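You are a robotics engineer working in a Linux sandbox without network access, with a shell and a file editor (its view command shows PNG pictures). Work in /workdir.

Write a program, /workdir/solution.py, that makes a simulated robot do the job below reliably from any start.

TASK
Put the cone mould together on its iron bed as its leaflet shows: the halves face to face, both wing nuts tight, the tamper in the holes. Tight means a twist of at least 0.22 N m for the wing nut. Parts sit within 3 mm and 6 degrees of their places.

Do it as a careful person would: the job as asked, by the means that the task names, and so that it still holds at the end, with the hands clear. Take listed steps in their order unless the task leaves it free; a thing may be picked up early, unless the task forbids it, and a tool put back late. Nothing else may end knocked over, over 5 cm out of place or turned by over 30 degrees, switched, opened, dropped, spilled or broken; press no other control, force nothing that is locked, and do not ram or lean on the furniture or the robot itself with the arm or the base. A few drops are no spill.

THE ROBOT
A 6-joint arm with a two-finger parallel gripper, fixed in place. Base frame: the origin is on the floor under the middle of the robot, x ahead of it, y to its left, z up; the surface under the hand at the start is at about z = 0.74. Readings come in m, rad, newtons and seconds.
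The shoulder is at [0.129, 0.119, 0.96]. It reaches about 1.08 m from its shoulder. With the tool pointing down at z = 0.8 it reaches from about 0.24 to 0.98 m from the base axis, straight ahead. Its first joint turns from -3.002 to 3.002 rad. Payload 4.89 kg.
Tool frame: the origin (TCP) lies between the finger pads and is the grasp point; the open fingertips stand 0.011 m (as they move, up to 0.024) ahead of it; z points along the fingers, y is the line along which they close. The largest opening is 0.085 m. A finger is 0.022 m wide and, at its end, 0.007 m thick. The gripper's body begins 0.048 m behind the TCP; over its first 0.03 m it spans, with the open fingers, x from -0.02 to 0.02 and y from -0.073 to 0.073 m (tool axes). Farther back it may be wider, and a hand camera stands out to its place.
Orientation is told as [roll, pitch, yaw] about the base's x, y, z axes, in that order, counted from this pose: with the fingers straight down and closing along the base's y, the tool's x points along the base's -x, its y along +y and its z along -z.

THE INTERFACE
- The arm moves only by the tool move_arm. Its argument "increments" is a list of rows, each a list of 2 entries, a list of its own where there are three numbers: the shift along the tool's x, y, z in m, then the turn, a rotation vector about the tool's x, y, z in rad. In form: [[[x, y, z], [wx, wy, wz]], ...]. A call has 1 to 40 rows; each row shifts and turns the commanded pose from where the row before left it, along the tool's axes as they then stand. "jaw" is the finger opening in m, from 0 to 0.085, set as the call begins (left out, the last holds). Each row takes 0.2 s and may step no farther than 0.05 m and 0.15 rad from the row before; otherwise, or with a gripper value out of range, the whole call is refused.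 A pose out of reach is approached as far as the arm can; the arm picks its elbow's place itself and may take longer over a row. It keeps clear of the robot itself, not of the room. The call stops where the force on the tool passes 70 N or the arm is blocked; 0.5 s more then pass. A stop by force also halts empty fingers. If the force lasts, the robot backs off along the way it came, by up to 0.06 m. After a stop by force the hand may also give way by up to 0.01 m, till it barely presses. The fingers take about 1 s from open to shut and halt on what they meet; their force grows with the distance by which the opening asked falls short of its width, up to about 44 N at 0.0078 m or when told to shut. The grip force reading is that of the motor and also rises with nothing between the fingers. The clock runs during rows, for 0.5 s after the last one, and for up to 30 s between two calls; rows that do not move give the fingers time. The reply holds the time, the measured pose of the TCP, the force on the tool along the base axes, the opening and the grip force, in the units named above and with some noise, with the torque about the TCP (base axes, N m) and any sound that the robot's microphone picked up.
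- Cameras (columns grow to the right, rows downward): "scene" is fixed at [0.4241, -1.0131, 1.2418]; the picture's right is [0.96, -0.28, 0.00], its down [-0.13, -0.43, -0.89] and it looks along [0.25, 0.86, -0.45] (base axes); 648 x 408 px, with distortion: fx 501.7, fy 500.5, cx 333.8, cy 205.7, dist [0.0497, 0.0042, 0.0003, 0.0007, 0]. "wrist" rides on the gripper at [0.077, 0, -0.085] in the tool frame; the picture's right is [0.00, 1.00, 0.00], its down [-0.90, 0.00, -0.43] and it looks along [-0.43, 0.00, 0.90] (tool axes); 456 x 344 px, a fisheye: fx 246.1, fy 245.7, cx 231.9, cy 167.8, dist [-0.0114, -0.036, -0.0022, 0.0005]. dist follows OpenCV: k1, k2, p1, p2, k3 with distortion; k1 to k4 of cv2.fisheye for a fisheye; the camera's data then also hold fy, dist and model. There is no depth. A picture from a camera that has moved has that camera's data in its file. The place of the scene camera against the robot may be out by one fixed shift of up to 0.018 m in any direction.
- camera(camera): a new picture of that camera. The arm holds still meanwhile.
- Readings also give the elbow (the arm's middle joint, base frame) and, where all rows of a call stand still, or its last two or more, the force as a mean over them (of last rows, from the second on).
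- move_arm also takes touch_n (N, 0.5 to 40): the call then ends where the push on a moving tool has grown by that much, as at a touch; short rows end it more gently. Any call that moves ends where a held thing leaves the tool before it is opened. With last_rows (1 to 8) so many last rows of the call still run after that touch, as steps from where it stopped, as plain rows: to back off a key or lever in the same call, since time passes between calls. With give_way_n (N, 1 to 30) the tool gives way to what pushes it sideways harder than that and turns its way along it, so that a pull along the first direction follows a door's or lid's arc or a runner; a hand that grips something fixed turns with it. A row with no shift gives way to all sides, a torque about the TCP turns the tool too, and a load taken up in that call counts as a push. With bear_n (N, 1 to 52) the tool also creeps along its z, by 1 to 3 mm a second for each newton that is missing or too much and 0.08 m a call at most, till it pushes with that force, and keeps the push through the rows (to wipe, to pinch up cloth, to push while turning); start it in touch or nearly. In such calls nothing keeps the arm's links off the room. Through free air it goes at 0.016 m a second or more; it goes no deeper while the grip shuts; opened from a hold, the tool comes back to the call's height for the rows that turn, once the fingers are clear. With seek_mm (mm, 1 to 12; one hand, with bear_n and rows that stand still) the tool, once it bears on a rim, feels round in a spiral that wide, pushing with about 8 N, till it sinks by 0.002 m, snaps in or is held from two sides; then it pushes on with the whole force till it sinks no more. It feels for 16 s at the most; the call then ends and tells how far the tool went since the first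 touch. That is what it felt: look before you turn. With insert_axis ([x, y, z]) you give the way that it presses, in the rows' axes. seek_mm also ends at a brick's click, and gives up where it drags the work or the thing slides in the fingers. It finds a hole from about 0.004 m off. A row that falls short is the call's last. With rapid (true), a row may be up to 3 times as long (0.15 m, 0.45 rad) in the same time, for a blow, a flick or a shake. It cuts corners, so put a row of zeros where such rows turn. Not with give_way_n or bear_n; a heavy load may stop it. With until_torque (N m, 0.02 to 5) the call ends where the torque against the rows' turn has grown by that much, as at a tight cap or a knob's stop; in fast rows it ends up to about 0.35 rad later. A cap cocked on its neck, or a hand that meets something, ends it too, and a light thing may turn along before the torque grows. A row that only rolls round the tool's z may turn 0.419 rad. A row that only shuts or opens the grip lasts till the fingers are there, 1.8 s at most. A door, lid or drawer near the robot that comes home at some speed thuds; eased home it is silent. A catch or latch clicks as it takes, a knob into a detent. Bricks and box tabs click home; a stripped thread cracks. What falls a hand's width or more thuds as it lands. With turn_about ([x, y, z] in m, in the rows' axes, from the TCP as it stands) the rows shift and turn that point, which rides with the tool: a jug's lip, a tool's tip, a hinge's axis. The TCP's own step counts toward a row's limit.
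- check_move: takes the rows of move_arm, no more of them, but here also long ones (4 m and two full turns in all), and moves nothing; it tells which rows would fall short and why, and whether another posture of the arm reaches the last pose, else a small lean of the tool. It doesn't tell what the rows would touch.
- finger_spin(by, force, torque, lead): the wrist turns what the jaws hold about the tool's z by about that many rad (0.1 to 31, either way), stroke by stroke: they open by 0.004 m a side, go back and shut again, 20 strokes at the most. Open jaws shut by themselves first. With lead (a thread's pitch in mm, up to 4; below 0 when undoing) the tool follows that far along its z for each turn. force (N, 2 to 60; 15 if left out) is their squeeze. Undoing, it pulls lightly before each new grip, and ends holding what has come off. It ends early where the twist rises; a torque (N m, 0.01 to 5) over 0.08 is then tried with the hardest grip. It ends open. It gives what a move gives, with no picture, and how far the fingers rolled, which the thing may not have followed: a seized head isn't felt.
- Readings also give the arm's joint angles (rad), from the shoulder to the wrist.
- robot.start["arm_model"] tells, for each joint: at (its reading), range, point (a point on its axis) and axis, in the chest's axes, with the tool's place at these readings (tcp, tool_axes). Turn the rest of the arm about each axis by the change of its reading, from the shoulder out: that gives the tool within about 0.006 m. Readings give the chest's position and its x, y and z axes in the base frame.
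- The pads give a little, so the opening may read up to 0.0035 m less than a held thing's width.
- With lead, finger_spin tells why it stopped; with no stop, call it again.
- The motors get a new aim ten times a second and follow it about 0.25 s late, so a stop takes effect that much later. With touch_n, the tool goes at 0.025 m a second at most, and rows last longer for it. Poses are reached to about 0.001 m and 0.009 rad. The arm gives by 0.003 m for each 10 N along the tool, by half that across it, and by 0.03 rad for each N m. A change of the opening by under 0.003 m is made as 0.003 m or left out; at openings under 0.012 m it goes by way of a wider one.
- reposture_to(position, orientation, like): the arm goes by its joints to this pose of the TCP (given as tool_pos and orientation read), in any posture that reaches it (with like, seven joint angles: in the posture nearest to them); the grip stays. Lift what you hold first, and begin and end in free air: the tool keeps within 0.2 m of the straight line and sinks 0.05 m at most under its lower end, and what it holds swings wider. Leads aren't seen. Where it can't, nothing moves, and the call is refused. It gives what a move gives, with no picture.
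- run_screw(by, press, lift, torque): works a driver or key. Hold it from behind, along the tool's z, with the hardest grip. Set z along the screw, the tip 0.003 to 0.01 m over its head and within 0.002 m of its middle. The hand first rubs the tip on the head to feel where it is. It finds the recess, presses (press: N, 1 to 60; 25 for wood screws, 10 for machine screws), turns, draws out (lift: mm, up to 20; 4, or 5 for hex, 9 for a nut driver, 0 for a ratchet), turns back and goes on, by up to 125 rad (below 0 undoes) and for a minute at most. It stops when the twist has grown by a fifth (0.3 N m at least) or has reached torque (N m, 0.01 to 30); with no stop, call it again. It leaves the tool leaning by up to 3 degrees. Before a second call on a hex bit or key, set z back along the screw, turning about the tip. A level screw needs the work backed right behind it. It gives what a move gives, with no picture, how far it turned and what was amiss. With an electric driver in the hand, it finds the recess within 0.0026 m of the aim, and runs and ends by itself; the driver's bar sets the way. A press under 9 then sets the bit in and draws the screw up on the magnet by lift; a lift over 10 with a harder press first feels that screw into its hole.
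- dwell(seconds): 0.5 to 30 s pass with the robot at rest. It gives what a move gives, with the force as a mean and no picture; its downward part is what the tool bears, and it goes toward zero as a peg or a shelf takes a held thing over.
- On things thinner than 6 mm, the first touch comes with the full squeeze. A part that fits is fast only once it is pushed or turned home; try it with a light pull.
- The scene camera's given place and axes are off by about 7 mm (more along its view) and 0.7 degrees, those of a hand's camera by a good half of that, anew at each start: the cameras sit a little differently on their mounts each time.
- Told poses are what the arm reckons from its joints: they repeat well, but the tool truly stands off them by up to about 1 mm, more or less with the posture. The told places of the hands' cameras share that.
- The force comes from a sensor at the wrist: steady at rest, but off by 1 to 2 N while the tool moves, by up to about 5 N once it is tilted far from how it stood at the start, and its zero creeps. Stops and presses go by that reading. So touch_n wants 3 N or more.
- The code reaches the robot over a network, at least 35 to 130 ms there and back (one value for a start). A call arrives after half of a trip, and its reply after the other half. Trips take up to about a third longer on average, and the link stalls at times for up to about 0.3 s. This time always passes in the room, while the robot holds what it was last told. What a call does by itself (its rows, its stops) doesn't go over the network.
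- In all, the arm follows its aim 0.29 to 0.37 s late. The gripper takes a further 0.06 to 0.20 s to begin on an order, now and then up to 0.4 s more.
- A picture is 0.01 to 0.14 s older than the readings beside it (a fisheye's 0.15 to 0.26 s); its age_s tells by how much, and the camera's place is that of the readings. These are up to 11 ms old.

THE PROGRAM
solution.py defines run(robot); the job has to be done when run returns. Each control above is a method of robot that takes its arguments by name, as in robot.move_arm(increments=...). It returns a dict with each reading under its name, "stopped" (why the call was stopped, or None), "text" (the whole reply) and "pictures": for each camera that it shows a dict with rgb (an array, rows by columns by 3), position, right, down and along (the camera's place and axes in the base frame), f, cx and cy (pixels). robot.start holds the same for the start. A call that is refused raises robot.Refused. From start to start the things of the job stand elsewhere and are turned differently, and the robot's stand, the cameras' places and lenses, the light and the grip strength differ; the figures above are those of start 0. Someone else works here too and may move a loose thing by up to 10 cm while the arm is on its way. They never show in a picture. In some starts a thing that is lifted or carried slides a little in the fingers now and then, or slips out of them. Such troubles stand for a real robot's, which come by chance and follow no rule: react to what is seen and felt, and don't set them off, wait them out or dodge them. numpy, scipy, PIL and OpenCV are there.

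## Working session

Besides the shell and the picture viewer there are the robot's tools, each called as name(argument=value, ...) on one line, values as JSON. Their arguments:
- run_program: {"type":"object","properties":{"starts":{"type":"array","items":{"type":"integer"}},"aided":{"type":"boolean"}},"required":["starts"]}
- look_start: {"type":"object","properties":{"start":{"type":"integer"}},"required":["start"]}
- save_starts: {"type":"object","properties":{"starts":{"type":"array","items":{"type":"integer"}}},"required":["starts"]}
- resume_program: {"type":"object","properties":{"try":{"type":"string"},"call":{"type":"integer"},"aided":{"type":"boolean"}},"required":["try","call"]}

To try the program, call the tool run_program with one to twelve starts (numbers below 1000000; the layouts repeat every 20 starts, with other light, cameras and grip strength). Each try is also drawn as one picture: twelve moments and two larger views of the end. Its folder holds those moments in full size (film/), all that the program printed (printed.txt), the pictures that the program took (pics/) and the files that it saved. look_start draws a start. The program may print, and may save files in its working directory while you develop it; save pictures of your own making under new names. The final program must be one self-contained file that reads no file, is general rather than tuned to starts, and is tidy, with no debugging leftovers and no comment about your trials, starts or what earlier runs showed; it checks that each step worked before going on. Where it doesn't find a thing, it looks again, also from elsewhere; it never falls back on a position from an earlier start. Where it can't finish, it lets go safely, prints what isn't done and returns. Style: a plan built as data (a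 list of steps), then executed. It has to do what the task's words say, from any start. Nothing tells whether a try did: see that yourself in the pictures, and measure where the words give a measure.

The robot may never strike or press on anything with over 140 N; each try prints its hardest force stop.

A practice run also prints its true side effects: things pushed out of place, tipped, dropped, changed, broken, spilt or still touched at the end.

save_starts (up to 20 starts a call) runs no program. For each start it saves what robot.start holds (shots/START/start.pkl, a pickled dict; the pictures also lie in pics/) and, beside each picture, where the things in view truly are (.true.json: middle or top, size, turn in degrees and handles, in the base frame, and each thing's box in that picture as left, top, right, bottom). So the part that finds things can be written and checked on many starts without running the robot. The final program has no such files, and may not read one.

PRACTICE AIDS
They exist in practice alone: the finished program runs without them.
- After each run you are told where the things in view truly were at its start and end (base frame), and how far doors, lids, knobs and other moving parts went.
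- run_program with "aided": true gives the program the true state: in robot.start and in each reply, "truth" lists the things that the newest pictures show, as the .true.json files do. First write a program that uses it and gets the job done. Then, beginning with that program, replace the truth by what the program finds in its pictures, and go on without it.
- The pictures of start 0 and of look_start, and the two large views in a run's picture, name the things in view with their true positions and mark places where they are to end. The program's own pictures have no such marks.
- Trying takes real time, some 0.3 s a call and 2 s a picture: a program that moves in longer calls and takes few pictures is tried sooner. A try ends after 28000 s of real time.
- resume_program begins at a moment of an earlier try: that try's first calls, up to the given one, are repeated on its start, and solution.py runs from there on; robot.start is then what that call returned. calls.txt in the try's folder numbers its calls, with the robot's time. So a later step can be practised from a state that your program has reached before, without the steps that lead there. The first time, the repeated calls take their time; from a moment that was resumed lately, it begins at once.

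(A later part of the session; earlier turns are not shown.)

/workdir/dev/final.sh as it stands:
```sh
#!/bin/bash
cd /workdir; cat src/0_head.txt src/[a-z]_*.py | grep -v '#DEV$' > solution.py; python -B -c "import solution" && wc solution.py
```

View /workdir/v/a.png

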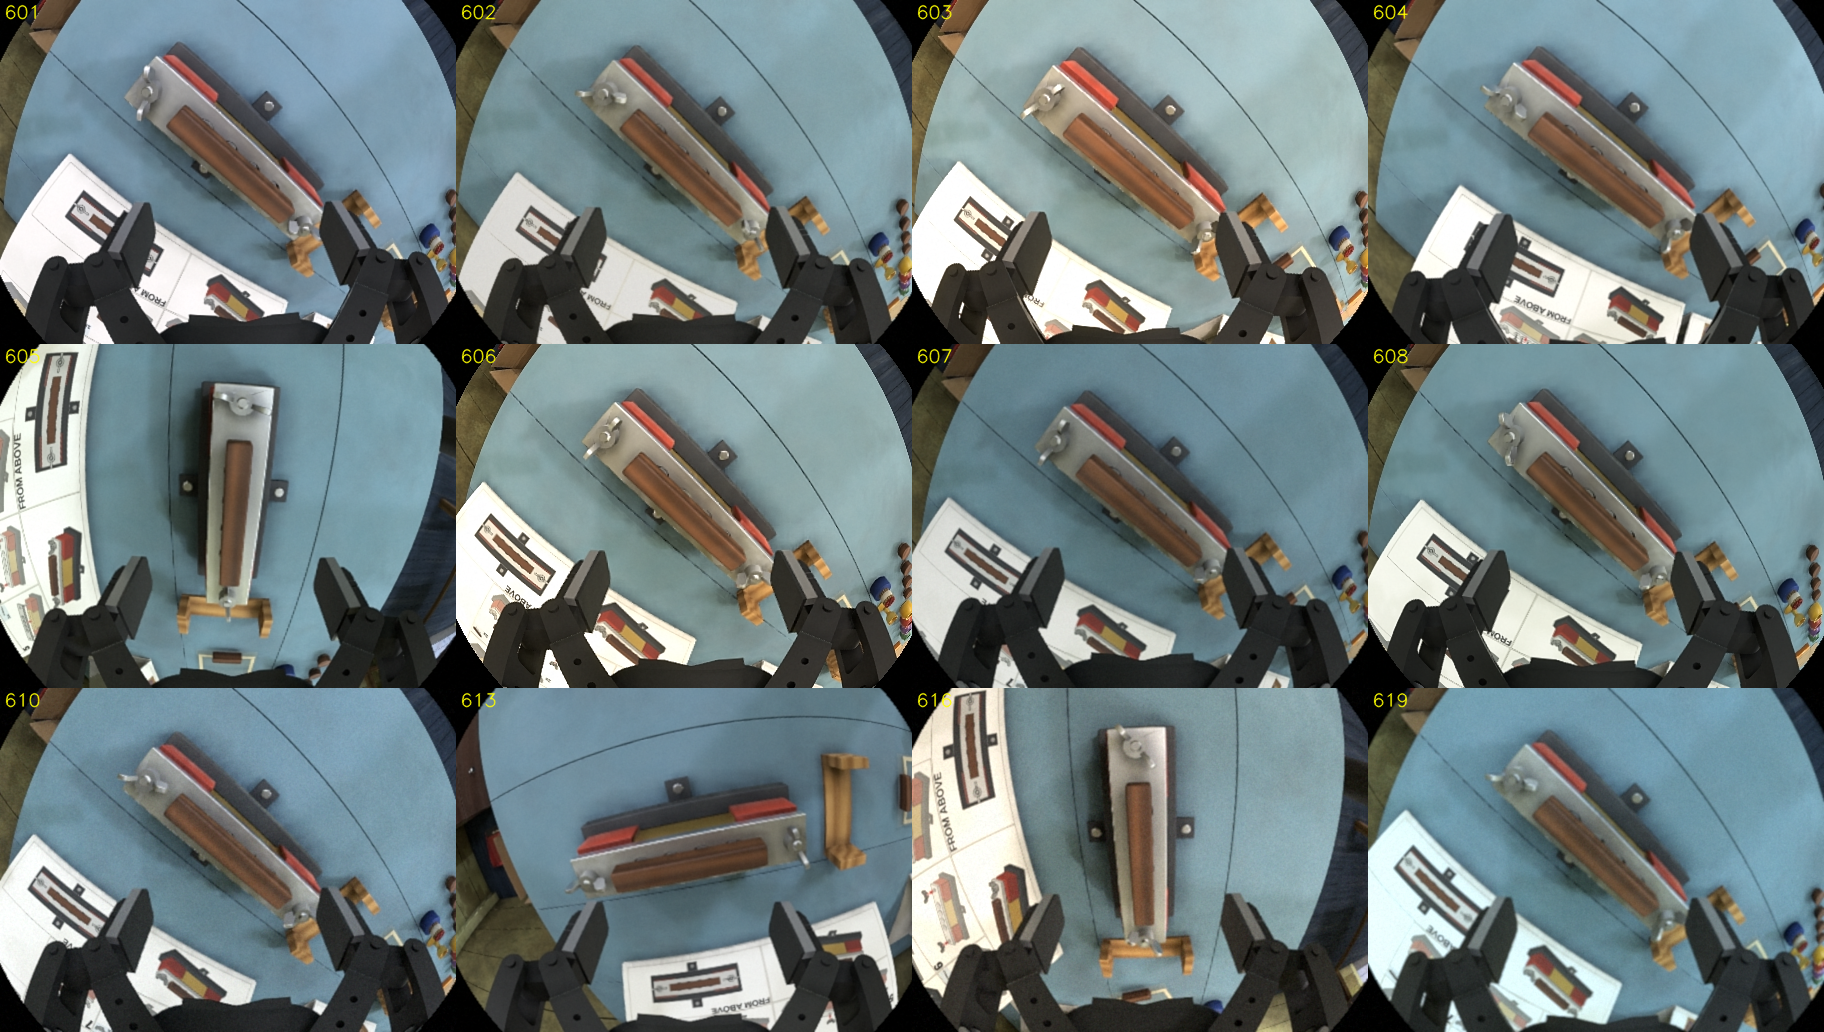

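```bash
cd /workdir && md5sum solution.py && cp solution.py /tmp/solution_before.py && bash dev/final.sh && md5sum solution.py && cmp solution.py /tmp/solution_before.py && echo same && wc -l solution.py && python dev/lint.py; grep -nE "open\(|imread|imwrite|pickle|truth|#DEV|np\.load|np\.save" solution.py; sed -n 1,60p solution.py; ls
```

```text
1d828911ea3ef928a3790a17139cb623  solution.py
  2077  12636 104964 solution.py
1d828911ea3ef928a3790a17139cb623  solution.py
same
2077 solution.py
"""Puts the cone mould together on its iron bed: two halves, two end clamps, filling plate, two wing nuts, tamper.

The wrist camera finds each thing by fitting a model of it to colours and edges. A grip planner then takes each part
to its place, turning it over on the table first where it has to. Every step of PLAN checks its result by eye or by
feel; after a mishap the hand is freed, the parts are looked for again and the step is repeated.
"""
import contextlib
import functools
import itertools
from dataclasses import dataclass, field

import cv2
import numpy as np
from scipy import ndimage
from scipy.spatial import cKDTree
from scipy.spatial.transform import Rotation

MM = 0.001
X, Y, Z = np.eye(3)


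# ------------------------------------------------------------------ poses (4 x 4 matrices)

def shift(x=0.0, y=0.0, z=0.0):
    pose = np.eye(4)
    pose[:3, 3] = x, y, z
    return pose


def turn(axis, angle=1.0):
    pose = np.eye(4)
    pose[:3, :3] = cv2.Rodrigues(np.asarray(axis, float) * angle)[0]
    return pose


def inverse(pose):
    back = np.eye(4)
    back[:3, :3] = pose[:3, :3].T
    back[:3, 3] = -pose[:3, :3].T @ pose[:3, 3]
    return back


def carry(pose, points):
    return np.asarray(points) @ pose[:3, :3].T + pose[:3, 3]


def rotation_vector(matrix):
    return Rotation.from_matrix(matrix[:3, :3]).as_rotvec()


def nudged(pose, step):
    """The pose shifted by step[:3] and turned about its own origin by step[3:], in outer axes."""
    new = turn(step[3:]) @ pose
    new[:3, 3] = pose[:3, 3] + step[:3]
    return new


def difference(pose, other):
    """The step that nudges other onto pose."""
    return np.r_[pose[:3, 3] - other[:3, 3], rotation_vector(pose[:3, :3] @ other[:3, :3].T)]
dev
pics
runs
shots
solution.py
src
start0
v
```

run_program(starts=[700,709,711,712,714,715,717,718])

```text
start 700: the program ran to its end; ended at 1158 s after 455 calls; force stops 0; side effects: none; picture: runs/038_start700/film.png
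truly, at the start (base frame, m): mould half middle [0.864, -0.247, 0.763], turned -113.0 degrees; end clamp middle [0.667, -0.332, 0.757], turned 66.0 degrees; mould half middle [0.68, -0.062, 0.763], turned 178.0 degrees; end clamp middle [0.865, -0.431, 0.757], turned -178.0 degrees; filling plate middle [0.571, -0.45, 0.745], turned -81.0 degrees; pin tamper middle [0.571, -0.141, 0.749], turned 88.0 degrees; wing nut middle [0.724, -0.508, 0.748], turned -52.0 degrees; wing nut middle [0.677, -0.409, 0.748], turned 125.0 degrees; cork middle [0.57, 0.0, 0.75], turned -90.0 degrees; match holder middle [0.645, 0.04, 0.768], turned -90.0 degrees; cork middle [0.57, 0.06, 0.75], turned -90.0 degrees; cork middle [0.57, 0.12, 0.75], turned -90.0 degrees; brass burner middle [0.645, 0.14, 0.768], turned -90.0 degrees; cork middle [0.57, 0.18, 0.75], turned -90.0 degrees; sliding lid middle [0.765, 0.047, 0.75], turned -90.0 degrees; yellow pot middle [0.58, 0.262, 0.762], turned -90.0 degrees
truly, at the end (base frame, m): end clamp middle [0.775, -0.413, 0.777], turned -90.0 degrees; mould half middle [0.767, -0.341, 0.777], turned 90.0 degrees; end clamp middle [0.775, -0.268, 0.777], turned 90.0 degrees; filling plate middle [0.775, -0.34, 0.805], turned 90.0 degrees; pin tamper middle [0.775, -0.34, 0.802], turned -90.0 degrees; wing nut middle [0.775, -0.252, 0.821], turned -43.0 degrees; wing nut middle [0.775, -0.428, 0.821], turned -86.0 degrees; cork middle [0.57, 0.0, 0.75], turned -90.0 degrees; match holder middle [0.645, 0.04, 0.768], turned -90.0 degrees; cork middle [0.57, 0.06, 0.75], turned -90.0 degrees; cork middle [0.57, 0.12, 0.75], turned -90.0 degrees; brass burner middle [0.645, 0.14, 0.768], turned -90.0 degrees; cork middle [0.57, 0.18, 0.75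], turned -90.0 degrees; sliding lid middle [0.765, 0.047, 0.75], turned -90.0 degrees; yellow pot middle [0.58, 0.262, 0.762], turned -90.0 degrees
While trying to lay the nuts and the tamper ready: the pin tamper is not where it was.
The mould is put together.

start 709: the program ran to its end; ended at 1236 s after 496 calls; force stops 0; side effects: none; picture: runs/038_start709/film.png
truly, at the start (base frame, m): mould half middle [0.119, 0.738, 0.763], turned 163.0 degrees; end clamp middle [0.413, 0.588, 0.757], turned -81.0 degrees; mould half middle [0.275, 0.739, 0.763], turned -124.0 degrees; end clamp middle [0.4, 0.878, 0.757], turned -61.0 degrees; filling plate middle [0.316, 0.581, 0.745], turned -44.0 degrees; pin tamper middle [0.235, 0.811, 0.749], turned -122.0 degrees; wing nut middle [0.574, 0.681, 0.748], turned -124.0 degrees; wing nut middle [0.333, 0.47, 0.748], turned 135.0 degrees
truly, at the end (base frame, m): end clamp middle [0.486, 0.68, 0.777], turned -45.0 degrees; mould half middle [0.429, 0.726, 0.777], turned 135.0 degrees; end clamp middle [0.383, 0.784, 0.777], turned 135.0 degrees; filling plate middle [0.434, 0.732, 0.805], turned -45.0 degrees; pin tamper middle [0.435, 0.732, 0.802], turned 135.0 degrees; wing nut middle [0.372, 0.794, 0.821], turned -89.0 degrees; wing nut middle [0.497, 0.67, 0.821], turned 139.0 degrees
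While trying to screw on the first wing nut: the wing nut is not where it was.
The mould is put together.

start 711: the program ran to its end; ended at 1110 s after 435 calls; force stops 0; side effects: none; picture: runs/038_start711/film.png
truly, at the start (base frame, m): mould half middle [0.163, 0.756, 0.763], turned 93.0 degrees; end clamp middle [0.473, 0.6, 0.757], turned -88.0 degrees; mould half middle [0.078, 0.569, 0.763], turned 163.0 degrees; end clamp middle [0.351, 0.62, 0.757], turned -9.0 degrees; filling plate middle [0.379, 0.497, 0.745], turned 8.0 degrees; pin tamper middle [0.19, 0.568, 0.749], turned 137.0 degrees; wing nut middle [0.399, 0.81, 0.748], turned 148.0 degrees; wing nut middle [0.434, 0.689, 0.748], turned 63.0 degrees; cork middle [-0.11, 0.52, 0.75], turned 0.0 degrees; cork middle [-0.05, 0.52, 0.75], turned 0.0 degrees; match holder middle [-0.09, 0.595, 0.768], turned 0.0 degrees; cork middle [-0.17, 0.52, 0.75], turned 0.0 degrees; brass burner middle [-0.19, 0.595, 0.768], turned 0.0 degrees; cork middle [-0.23, 0.52, 0.75], turned 0.0 degrees; yellow pot middle [-0.312, 0.53, 0.762], turned 0.0 degrees; sliding lid middle [-0.097, 0.715, 0.75], turned 0.0 degrees
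truly, at the end (base frame, m): mould half middle [0.29, 0.716, 0.777], turned 180.0 degrees; end clamp middle [0.363, 0.725, 0.777], turned 0.0 degrees; end clamp middle [0.217, 0.724, 0.777], turned -180.0 degrees; filling plate middle [0.29, 0.724, 0.805], turned 0.0 degrees; pin tamper middle [0.291, 0.725, 0.802], turned 0.0 degrees; wing nut middle [0.378, 0.725, 0.821], turned -165.0 degrees; wing nut middle [0.202, 0.725, 0.821], turned 16.0 degrees; cork middle [-0.11, 0.52, 0.75], turned 0.0 degrees; cork middle [-0.05, 0.52, 0.75], turned 0.0 degrees; match holder middle [-0.09, 0.595, 0.768], turned 0.0 degrees; cork middle [-0.17, 0.52, 0.75], turned 0.0 degrees; brass burner middle [-0.19, 0.595, 0.768], turned 0.0 degrees; cork middle [-0.23, 0.52, 0.75], turned 0.0 degrees; yellow pot middle [-0.312, 0.53, 0.762], turned 0.0 degrees; sliding lid middle [-0.097, 0.715, 0.75], turned 0.0 degrees
The mould is put together.

start 712: the program ran to its end; ended at 1161 s after 466 calls; force stops 0; side effects: none; picture: runs/038_start712/film.png
truly, at the start (base frame, m): mould half middle [0.366, 0.739, 0.763], turned 138.0 degrees; end clamp middle [0.579, 0.52, 0.757], turned 68.0 degrees; mould half middle [0.297, 0.696, 0.763], turned 127.0 degrees; end clamp middle [0.685, 0.576, 0.757], turned -120.0 degrees; filling plate middle [0.453, 0.465, 0.745], turned 124.0 degrees; pin tamper middle [0.461, 0.824, 0.753], turned 2.0 degrees; wing nut middle [0.44, 0.613, 0.748], turned -43.0 degrees; wing nut middle [0.292, 0.605, 0.748], turned -61.0 degrees
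truly, at the end (base frame, m): mould half middle [0.535, 0.69, 0.777], turned 135.0 degrees; end clamp middle [0.49, 0.748, 0.777], turned 134.0 degrees; end clamp middle [0.593, 0.645, 0.777], turned -45.0 degrees; filling plate middle [0.541, 0.696, 0.805], turned 135.0 degrees; pin tamper middle [0.541, 0.696, 0.802], turned 135.0 degrees; wing nut middle [0.479, 0.759, 0.821], turned 43.0 degrees; wing nut middle [0.603, 0.634, 0.821], turned -42.0 degrees
While trying to put on the first end clamp: the end clamp is not where it was.
The mould is put together.

start 714: the program ran to its end; ended at 1270 s after 514 calls; force stops 0; side effects: none; picture: runs/038_start714/film.png
truly, at the start (base frame, m): mould half middle [0.145, 0.747, 0.763], turned 53.0 degrees; end clamp middle [0.577, 0.733, 0.757], turned -131.0 degrees; mould half middle [0.331, 0.678, 0.763], turned 154.0 degrees; end clamp middle [0.592, 0.586, 0.757], turned 61.0 degrees; filling plate middle [0.427, 0.514, 0.745], turned -13.0 degrees; pin tamper middle [0.288, 0.817, 0.768], turned -25.0 degrees; wing nut middle [0.456, 0.792, 0.748], turned -123.0 degrees; wing nut middle [0.417, 0.676, 0.748], turned -59.0 degrees
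truly, at the end (base frame, m): end clamp middle [0.418, 0.748, 0.777], turned 135.0 degrees; mould half middle [0.465, 0.69, 0.777], turned 135.0 degrees; end clamp middle [0.522, 0.645, 0.777], turned -45.0 degrees; filling plate middle [0.47, 0.696, 0.805], turned -45.0 degrees; pin tamper middle [0.471, 0.696, 0.802], turned 135.0 degrees; wing nut middle [0.532, 0.634, 0.821], turned -46.0 degrees; wing nut middle [0.408, 0.759, 0.821], turned -6.0 degrees
While trying to put on the second end clamp: the part was not found.
The mould is put together.

start 715: the program ran to its end; ended at 1142 s after 468 calls; force stops 0; side effects: none; picture: runs/038_start715/film.png
truly, at the start (base frame, m): mould half middle [0.139, 0.525, 0.763], turned 119.0 degrees; end clamp middle [0.379, 0.63, 0.757], turned 61.0 degrees; mould half middle [0.375, 0.814, 0.763], turned 8.0 degrees; end clamp middle [0.46, 0.704, 0.757], turned -6.0 degrees; filling plate middle [0.384, 0.516, 0.745], turned 9.0 degrees; pin tamper middle [0.158, 0.614, 0.749], turned -177.0 degrees; wing nut middle [0.052, 0.838, 0.748], turned -5.0 degrees; wing nut middle [0.237, 0.832, 0.748], turned 142.0 degrees
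truly, at the end (base frame, m): end clamp middle [0.218, 0.726, 0.777], turned 180.0 degrees; mould half middle [0.29, 0.717, 0.777], turned 180.0 degrees; end clamp middle [0.363, 0.725, 0.777], turned 0.0 degrees; filling plate middle [0.29, 0.726, 0.805], turned -180.0 degrees; pin tamper middle [0.29, 0.725, 0.802], turned 0.0 degrees; wing nut middle [0.202, 0.725, 0.821], turned 175.0 degrees; wing nut middle [0.378, 0.725, 0.821], turned 166.0 degrees
While trying to screw on the second wing nut: the arm stopped on its way (stopped in row 26: the held thing left the tool; the commanded pose is now the measured one).
While trying to stand the tamper in the holes: the pin tamper has slipped out of the fingers.
The mould is put together.

start 717: the program ran to its end; ended at 1171 s after 455 calls; force stops 0; side effects: none; picture: runs/038_start717/film.png
truly, at the start (base frame, m): mould half middle [0.761, 0.378, 0.763], turned 92.0 degrees; end clamp middle [0.816, 0.008, 0.757], turned -154.0 degrees; mould half middle [0.863, 0.29, 0.763], turned -2.0 degrees; end clamp middle [0.807, 0.221, 0.757], turned 154.0 degrees; filling plate middle [0.715, 0.099, 0.745], turned -84.0 degrees; pin tamper middle [1.013, 0.12, 0.749], turned -87.0 degrees; wing nut middle [0.857, 0.105, 0.748], turned 68.0 degrees; wing nut middle [0.938, -0.024, 0.748], turned -70.0 degrees
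truly, at the end (base frame, m): end clamp middle [0.925, 0.233, 0.777], turned 90.0 degrees; mould half middle [0.917, 0.16, 0.777], turned 90.0 degrees; end clamp middle [0.925, 0.087, 0.777], turned -90.0 degrees; filling plate middle [0.924, 0.16, 0.805], turned 90.0 degrees; pin tamper middle [0.925, 0.16, 0.802], turned -90.0 degrees; wing nut middle [0.925, 0.248, 0.821], turned -121.0 degrees; wing nut middle [0.925, 0.072, 0.821], turned 172.0 degrees
The mould is put together.

start 718: the program ran to its end; ended at 1255 s after 509 calls; force stops 0; side effects: none; picture: runs/038_start718/film.png
truly, at the start (base frame, m): mould half middle [0.299, 0.706, 0.763], turned 55.0 degrees; end clamp middle [0.566, 0.509, 0.757], turned 97.0 degrees; mould half middle [0.494, 0.819, 0.763], turned 38.0 degrees; end clamp middle [0.71, 0.602, 0.757], turned 141.0 degrees; filling plate middle [0.441, 0.496, 0.745], turned -54.0 degrees; pin tamper middle [0.356, 0.844, 0.749], turned -174.0 degrees; wing nut middle [0.236, 0.775, 0.748], turned 172.0 degrees; wing nut middle [0.428, 0.687, 0.748], turned 57.0 degrees; cork middle [0.156, 0.792, 0.75], turned -45.0 degrees; cork middle [0.113, 0.834, 0.75], turned -45.0 degrees
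truly, at the end (base frame, m): end clamp middle [0.49, 0.747, 0.777], turned 135.0 degrees; mould half middle [0.535, 0.69, 0.777], turned 135.0 degrees; end clamp middle [0.593, 0.645, 0.777], turned -45.0 degrees; filling plate middle [0.541, 0.695, 0.805], turned 135.0 degrees; pin tamper middle [0.541, 0.696, 0.802], turned -45.0 degrees; wing nut middle [0.479, 0.759, 0.82], turned -108.0 degrees; wing nut middle [0.603, 0.634, 0.821], turned -35.0 degrees; cork middle [0.156, 0.792, 0.75], turned -45.0 degrees; cork middle [0.113, 0.834, 0.75], turned -45.0 degrees
The mould is put together.
```

```bash
cd /workdir && ls runs/038_start700 && ls runs/038_start700/film && python - <<'E'
import glob, cv2, numpy as np
tiles=[]
for d in sorted(glob.glob('runs/038_start*')):
    f=sorted(glob.glob(d+'/pics/*wrist*.png'))[-1]
    im=cv2.imread(f)
    cv2.putText(im,d[-3:],(5,20),cv2.FONT_HERSHEY_SIMPLEX,0.7,(0,255,255),2)
    tiles.append(im)
rows=[np.hstack(tiles[i:i+4]) for i in range(0,8,4)]
cv2.imwrite('v/m038.png',np.vstack(rows))
E
for d in runs/038_start*; do echo == $d; cat $d/printed.txt; done; grep -il "thud" runs/038_start*/calls.txt; head -5 runs/038_start715/calls.txt | cut -c1-300
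```

```text
calls.txt
film
film.png
pics
printed.txt
solution.py
00_0s.png
01_23s.png
02_90s.png
03_124s.png
04_196s.png
05_249s.png
06_352s.png
07_462s.png
08_648s.png
09_817s.png
10_1075s.png
11_1158s.png
== runs/038_start700
While trying to lay the nuts and the tamper ready: the pin tamper is not where it was.
The mould is put together.
== runs/038_start709
While trying to screw on the first wing nut: the wing nut is not where it was.
The mould is put together.
== runs/038_start711
The mould is put together.
== runs/038_start712
While trying to put on the first end clamp: the end clamp is not where it was.
The mould is put together.
== runs/038_start714
While trying to put on the second end clamp: the part was not found.
The mould is put together.
== runs/038_start715
While trying to screw on the second wing nut: the arm stopped on its way (stopped in row 26: the held thing left the tool; the commanded pose is now the measured one).
While trying to stand the tamper in the holes: the pin tamper has slipped out of the fingers.
The mould is put together.
== runs/038_start717
The mould is put together.
== runs/038_start718
The mould is put together.
1 0.1 s camera
2 5.1 s move_arm
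3 5.2 s camera
4 8.2 s move_arm
5 8.3 s camera
```

View /workdir/v/m038.png

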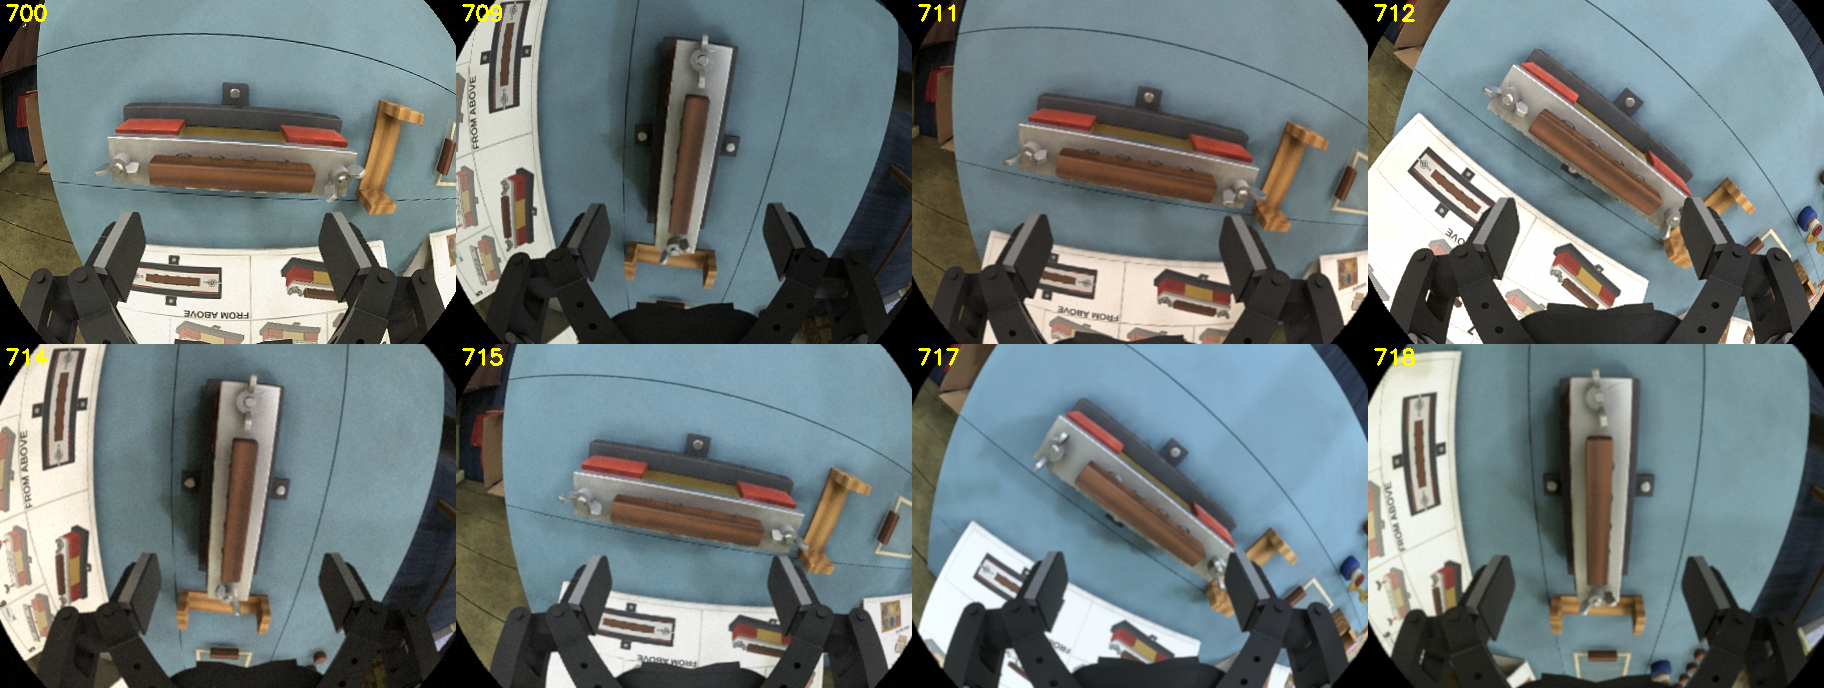

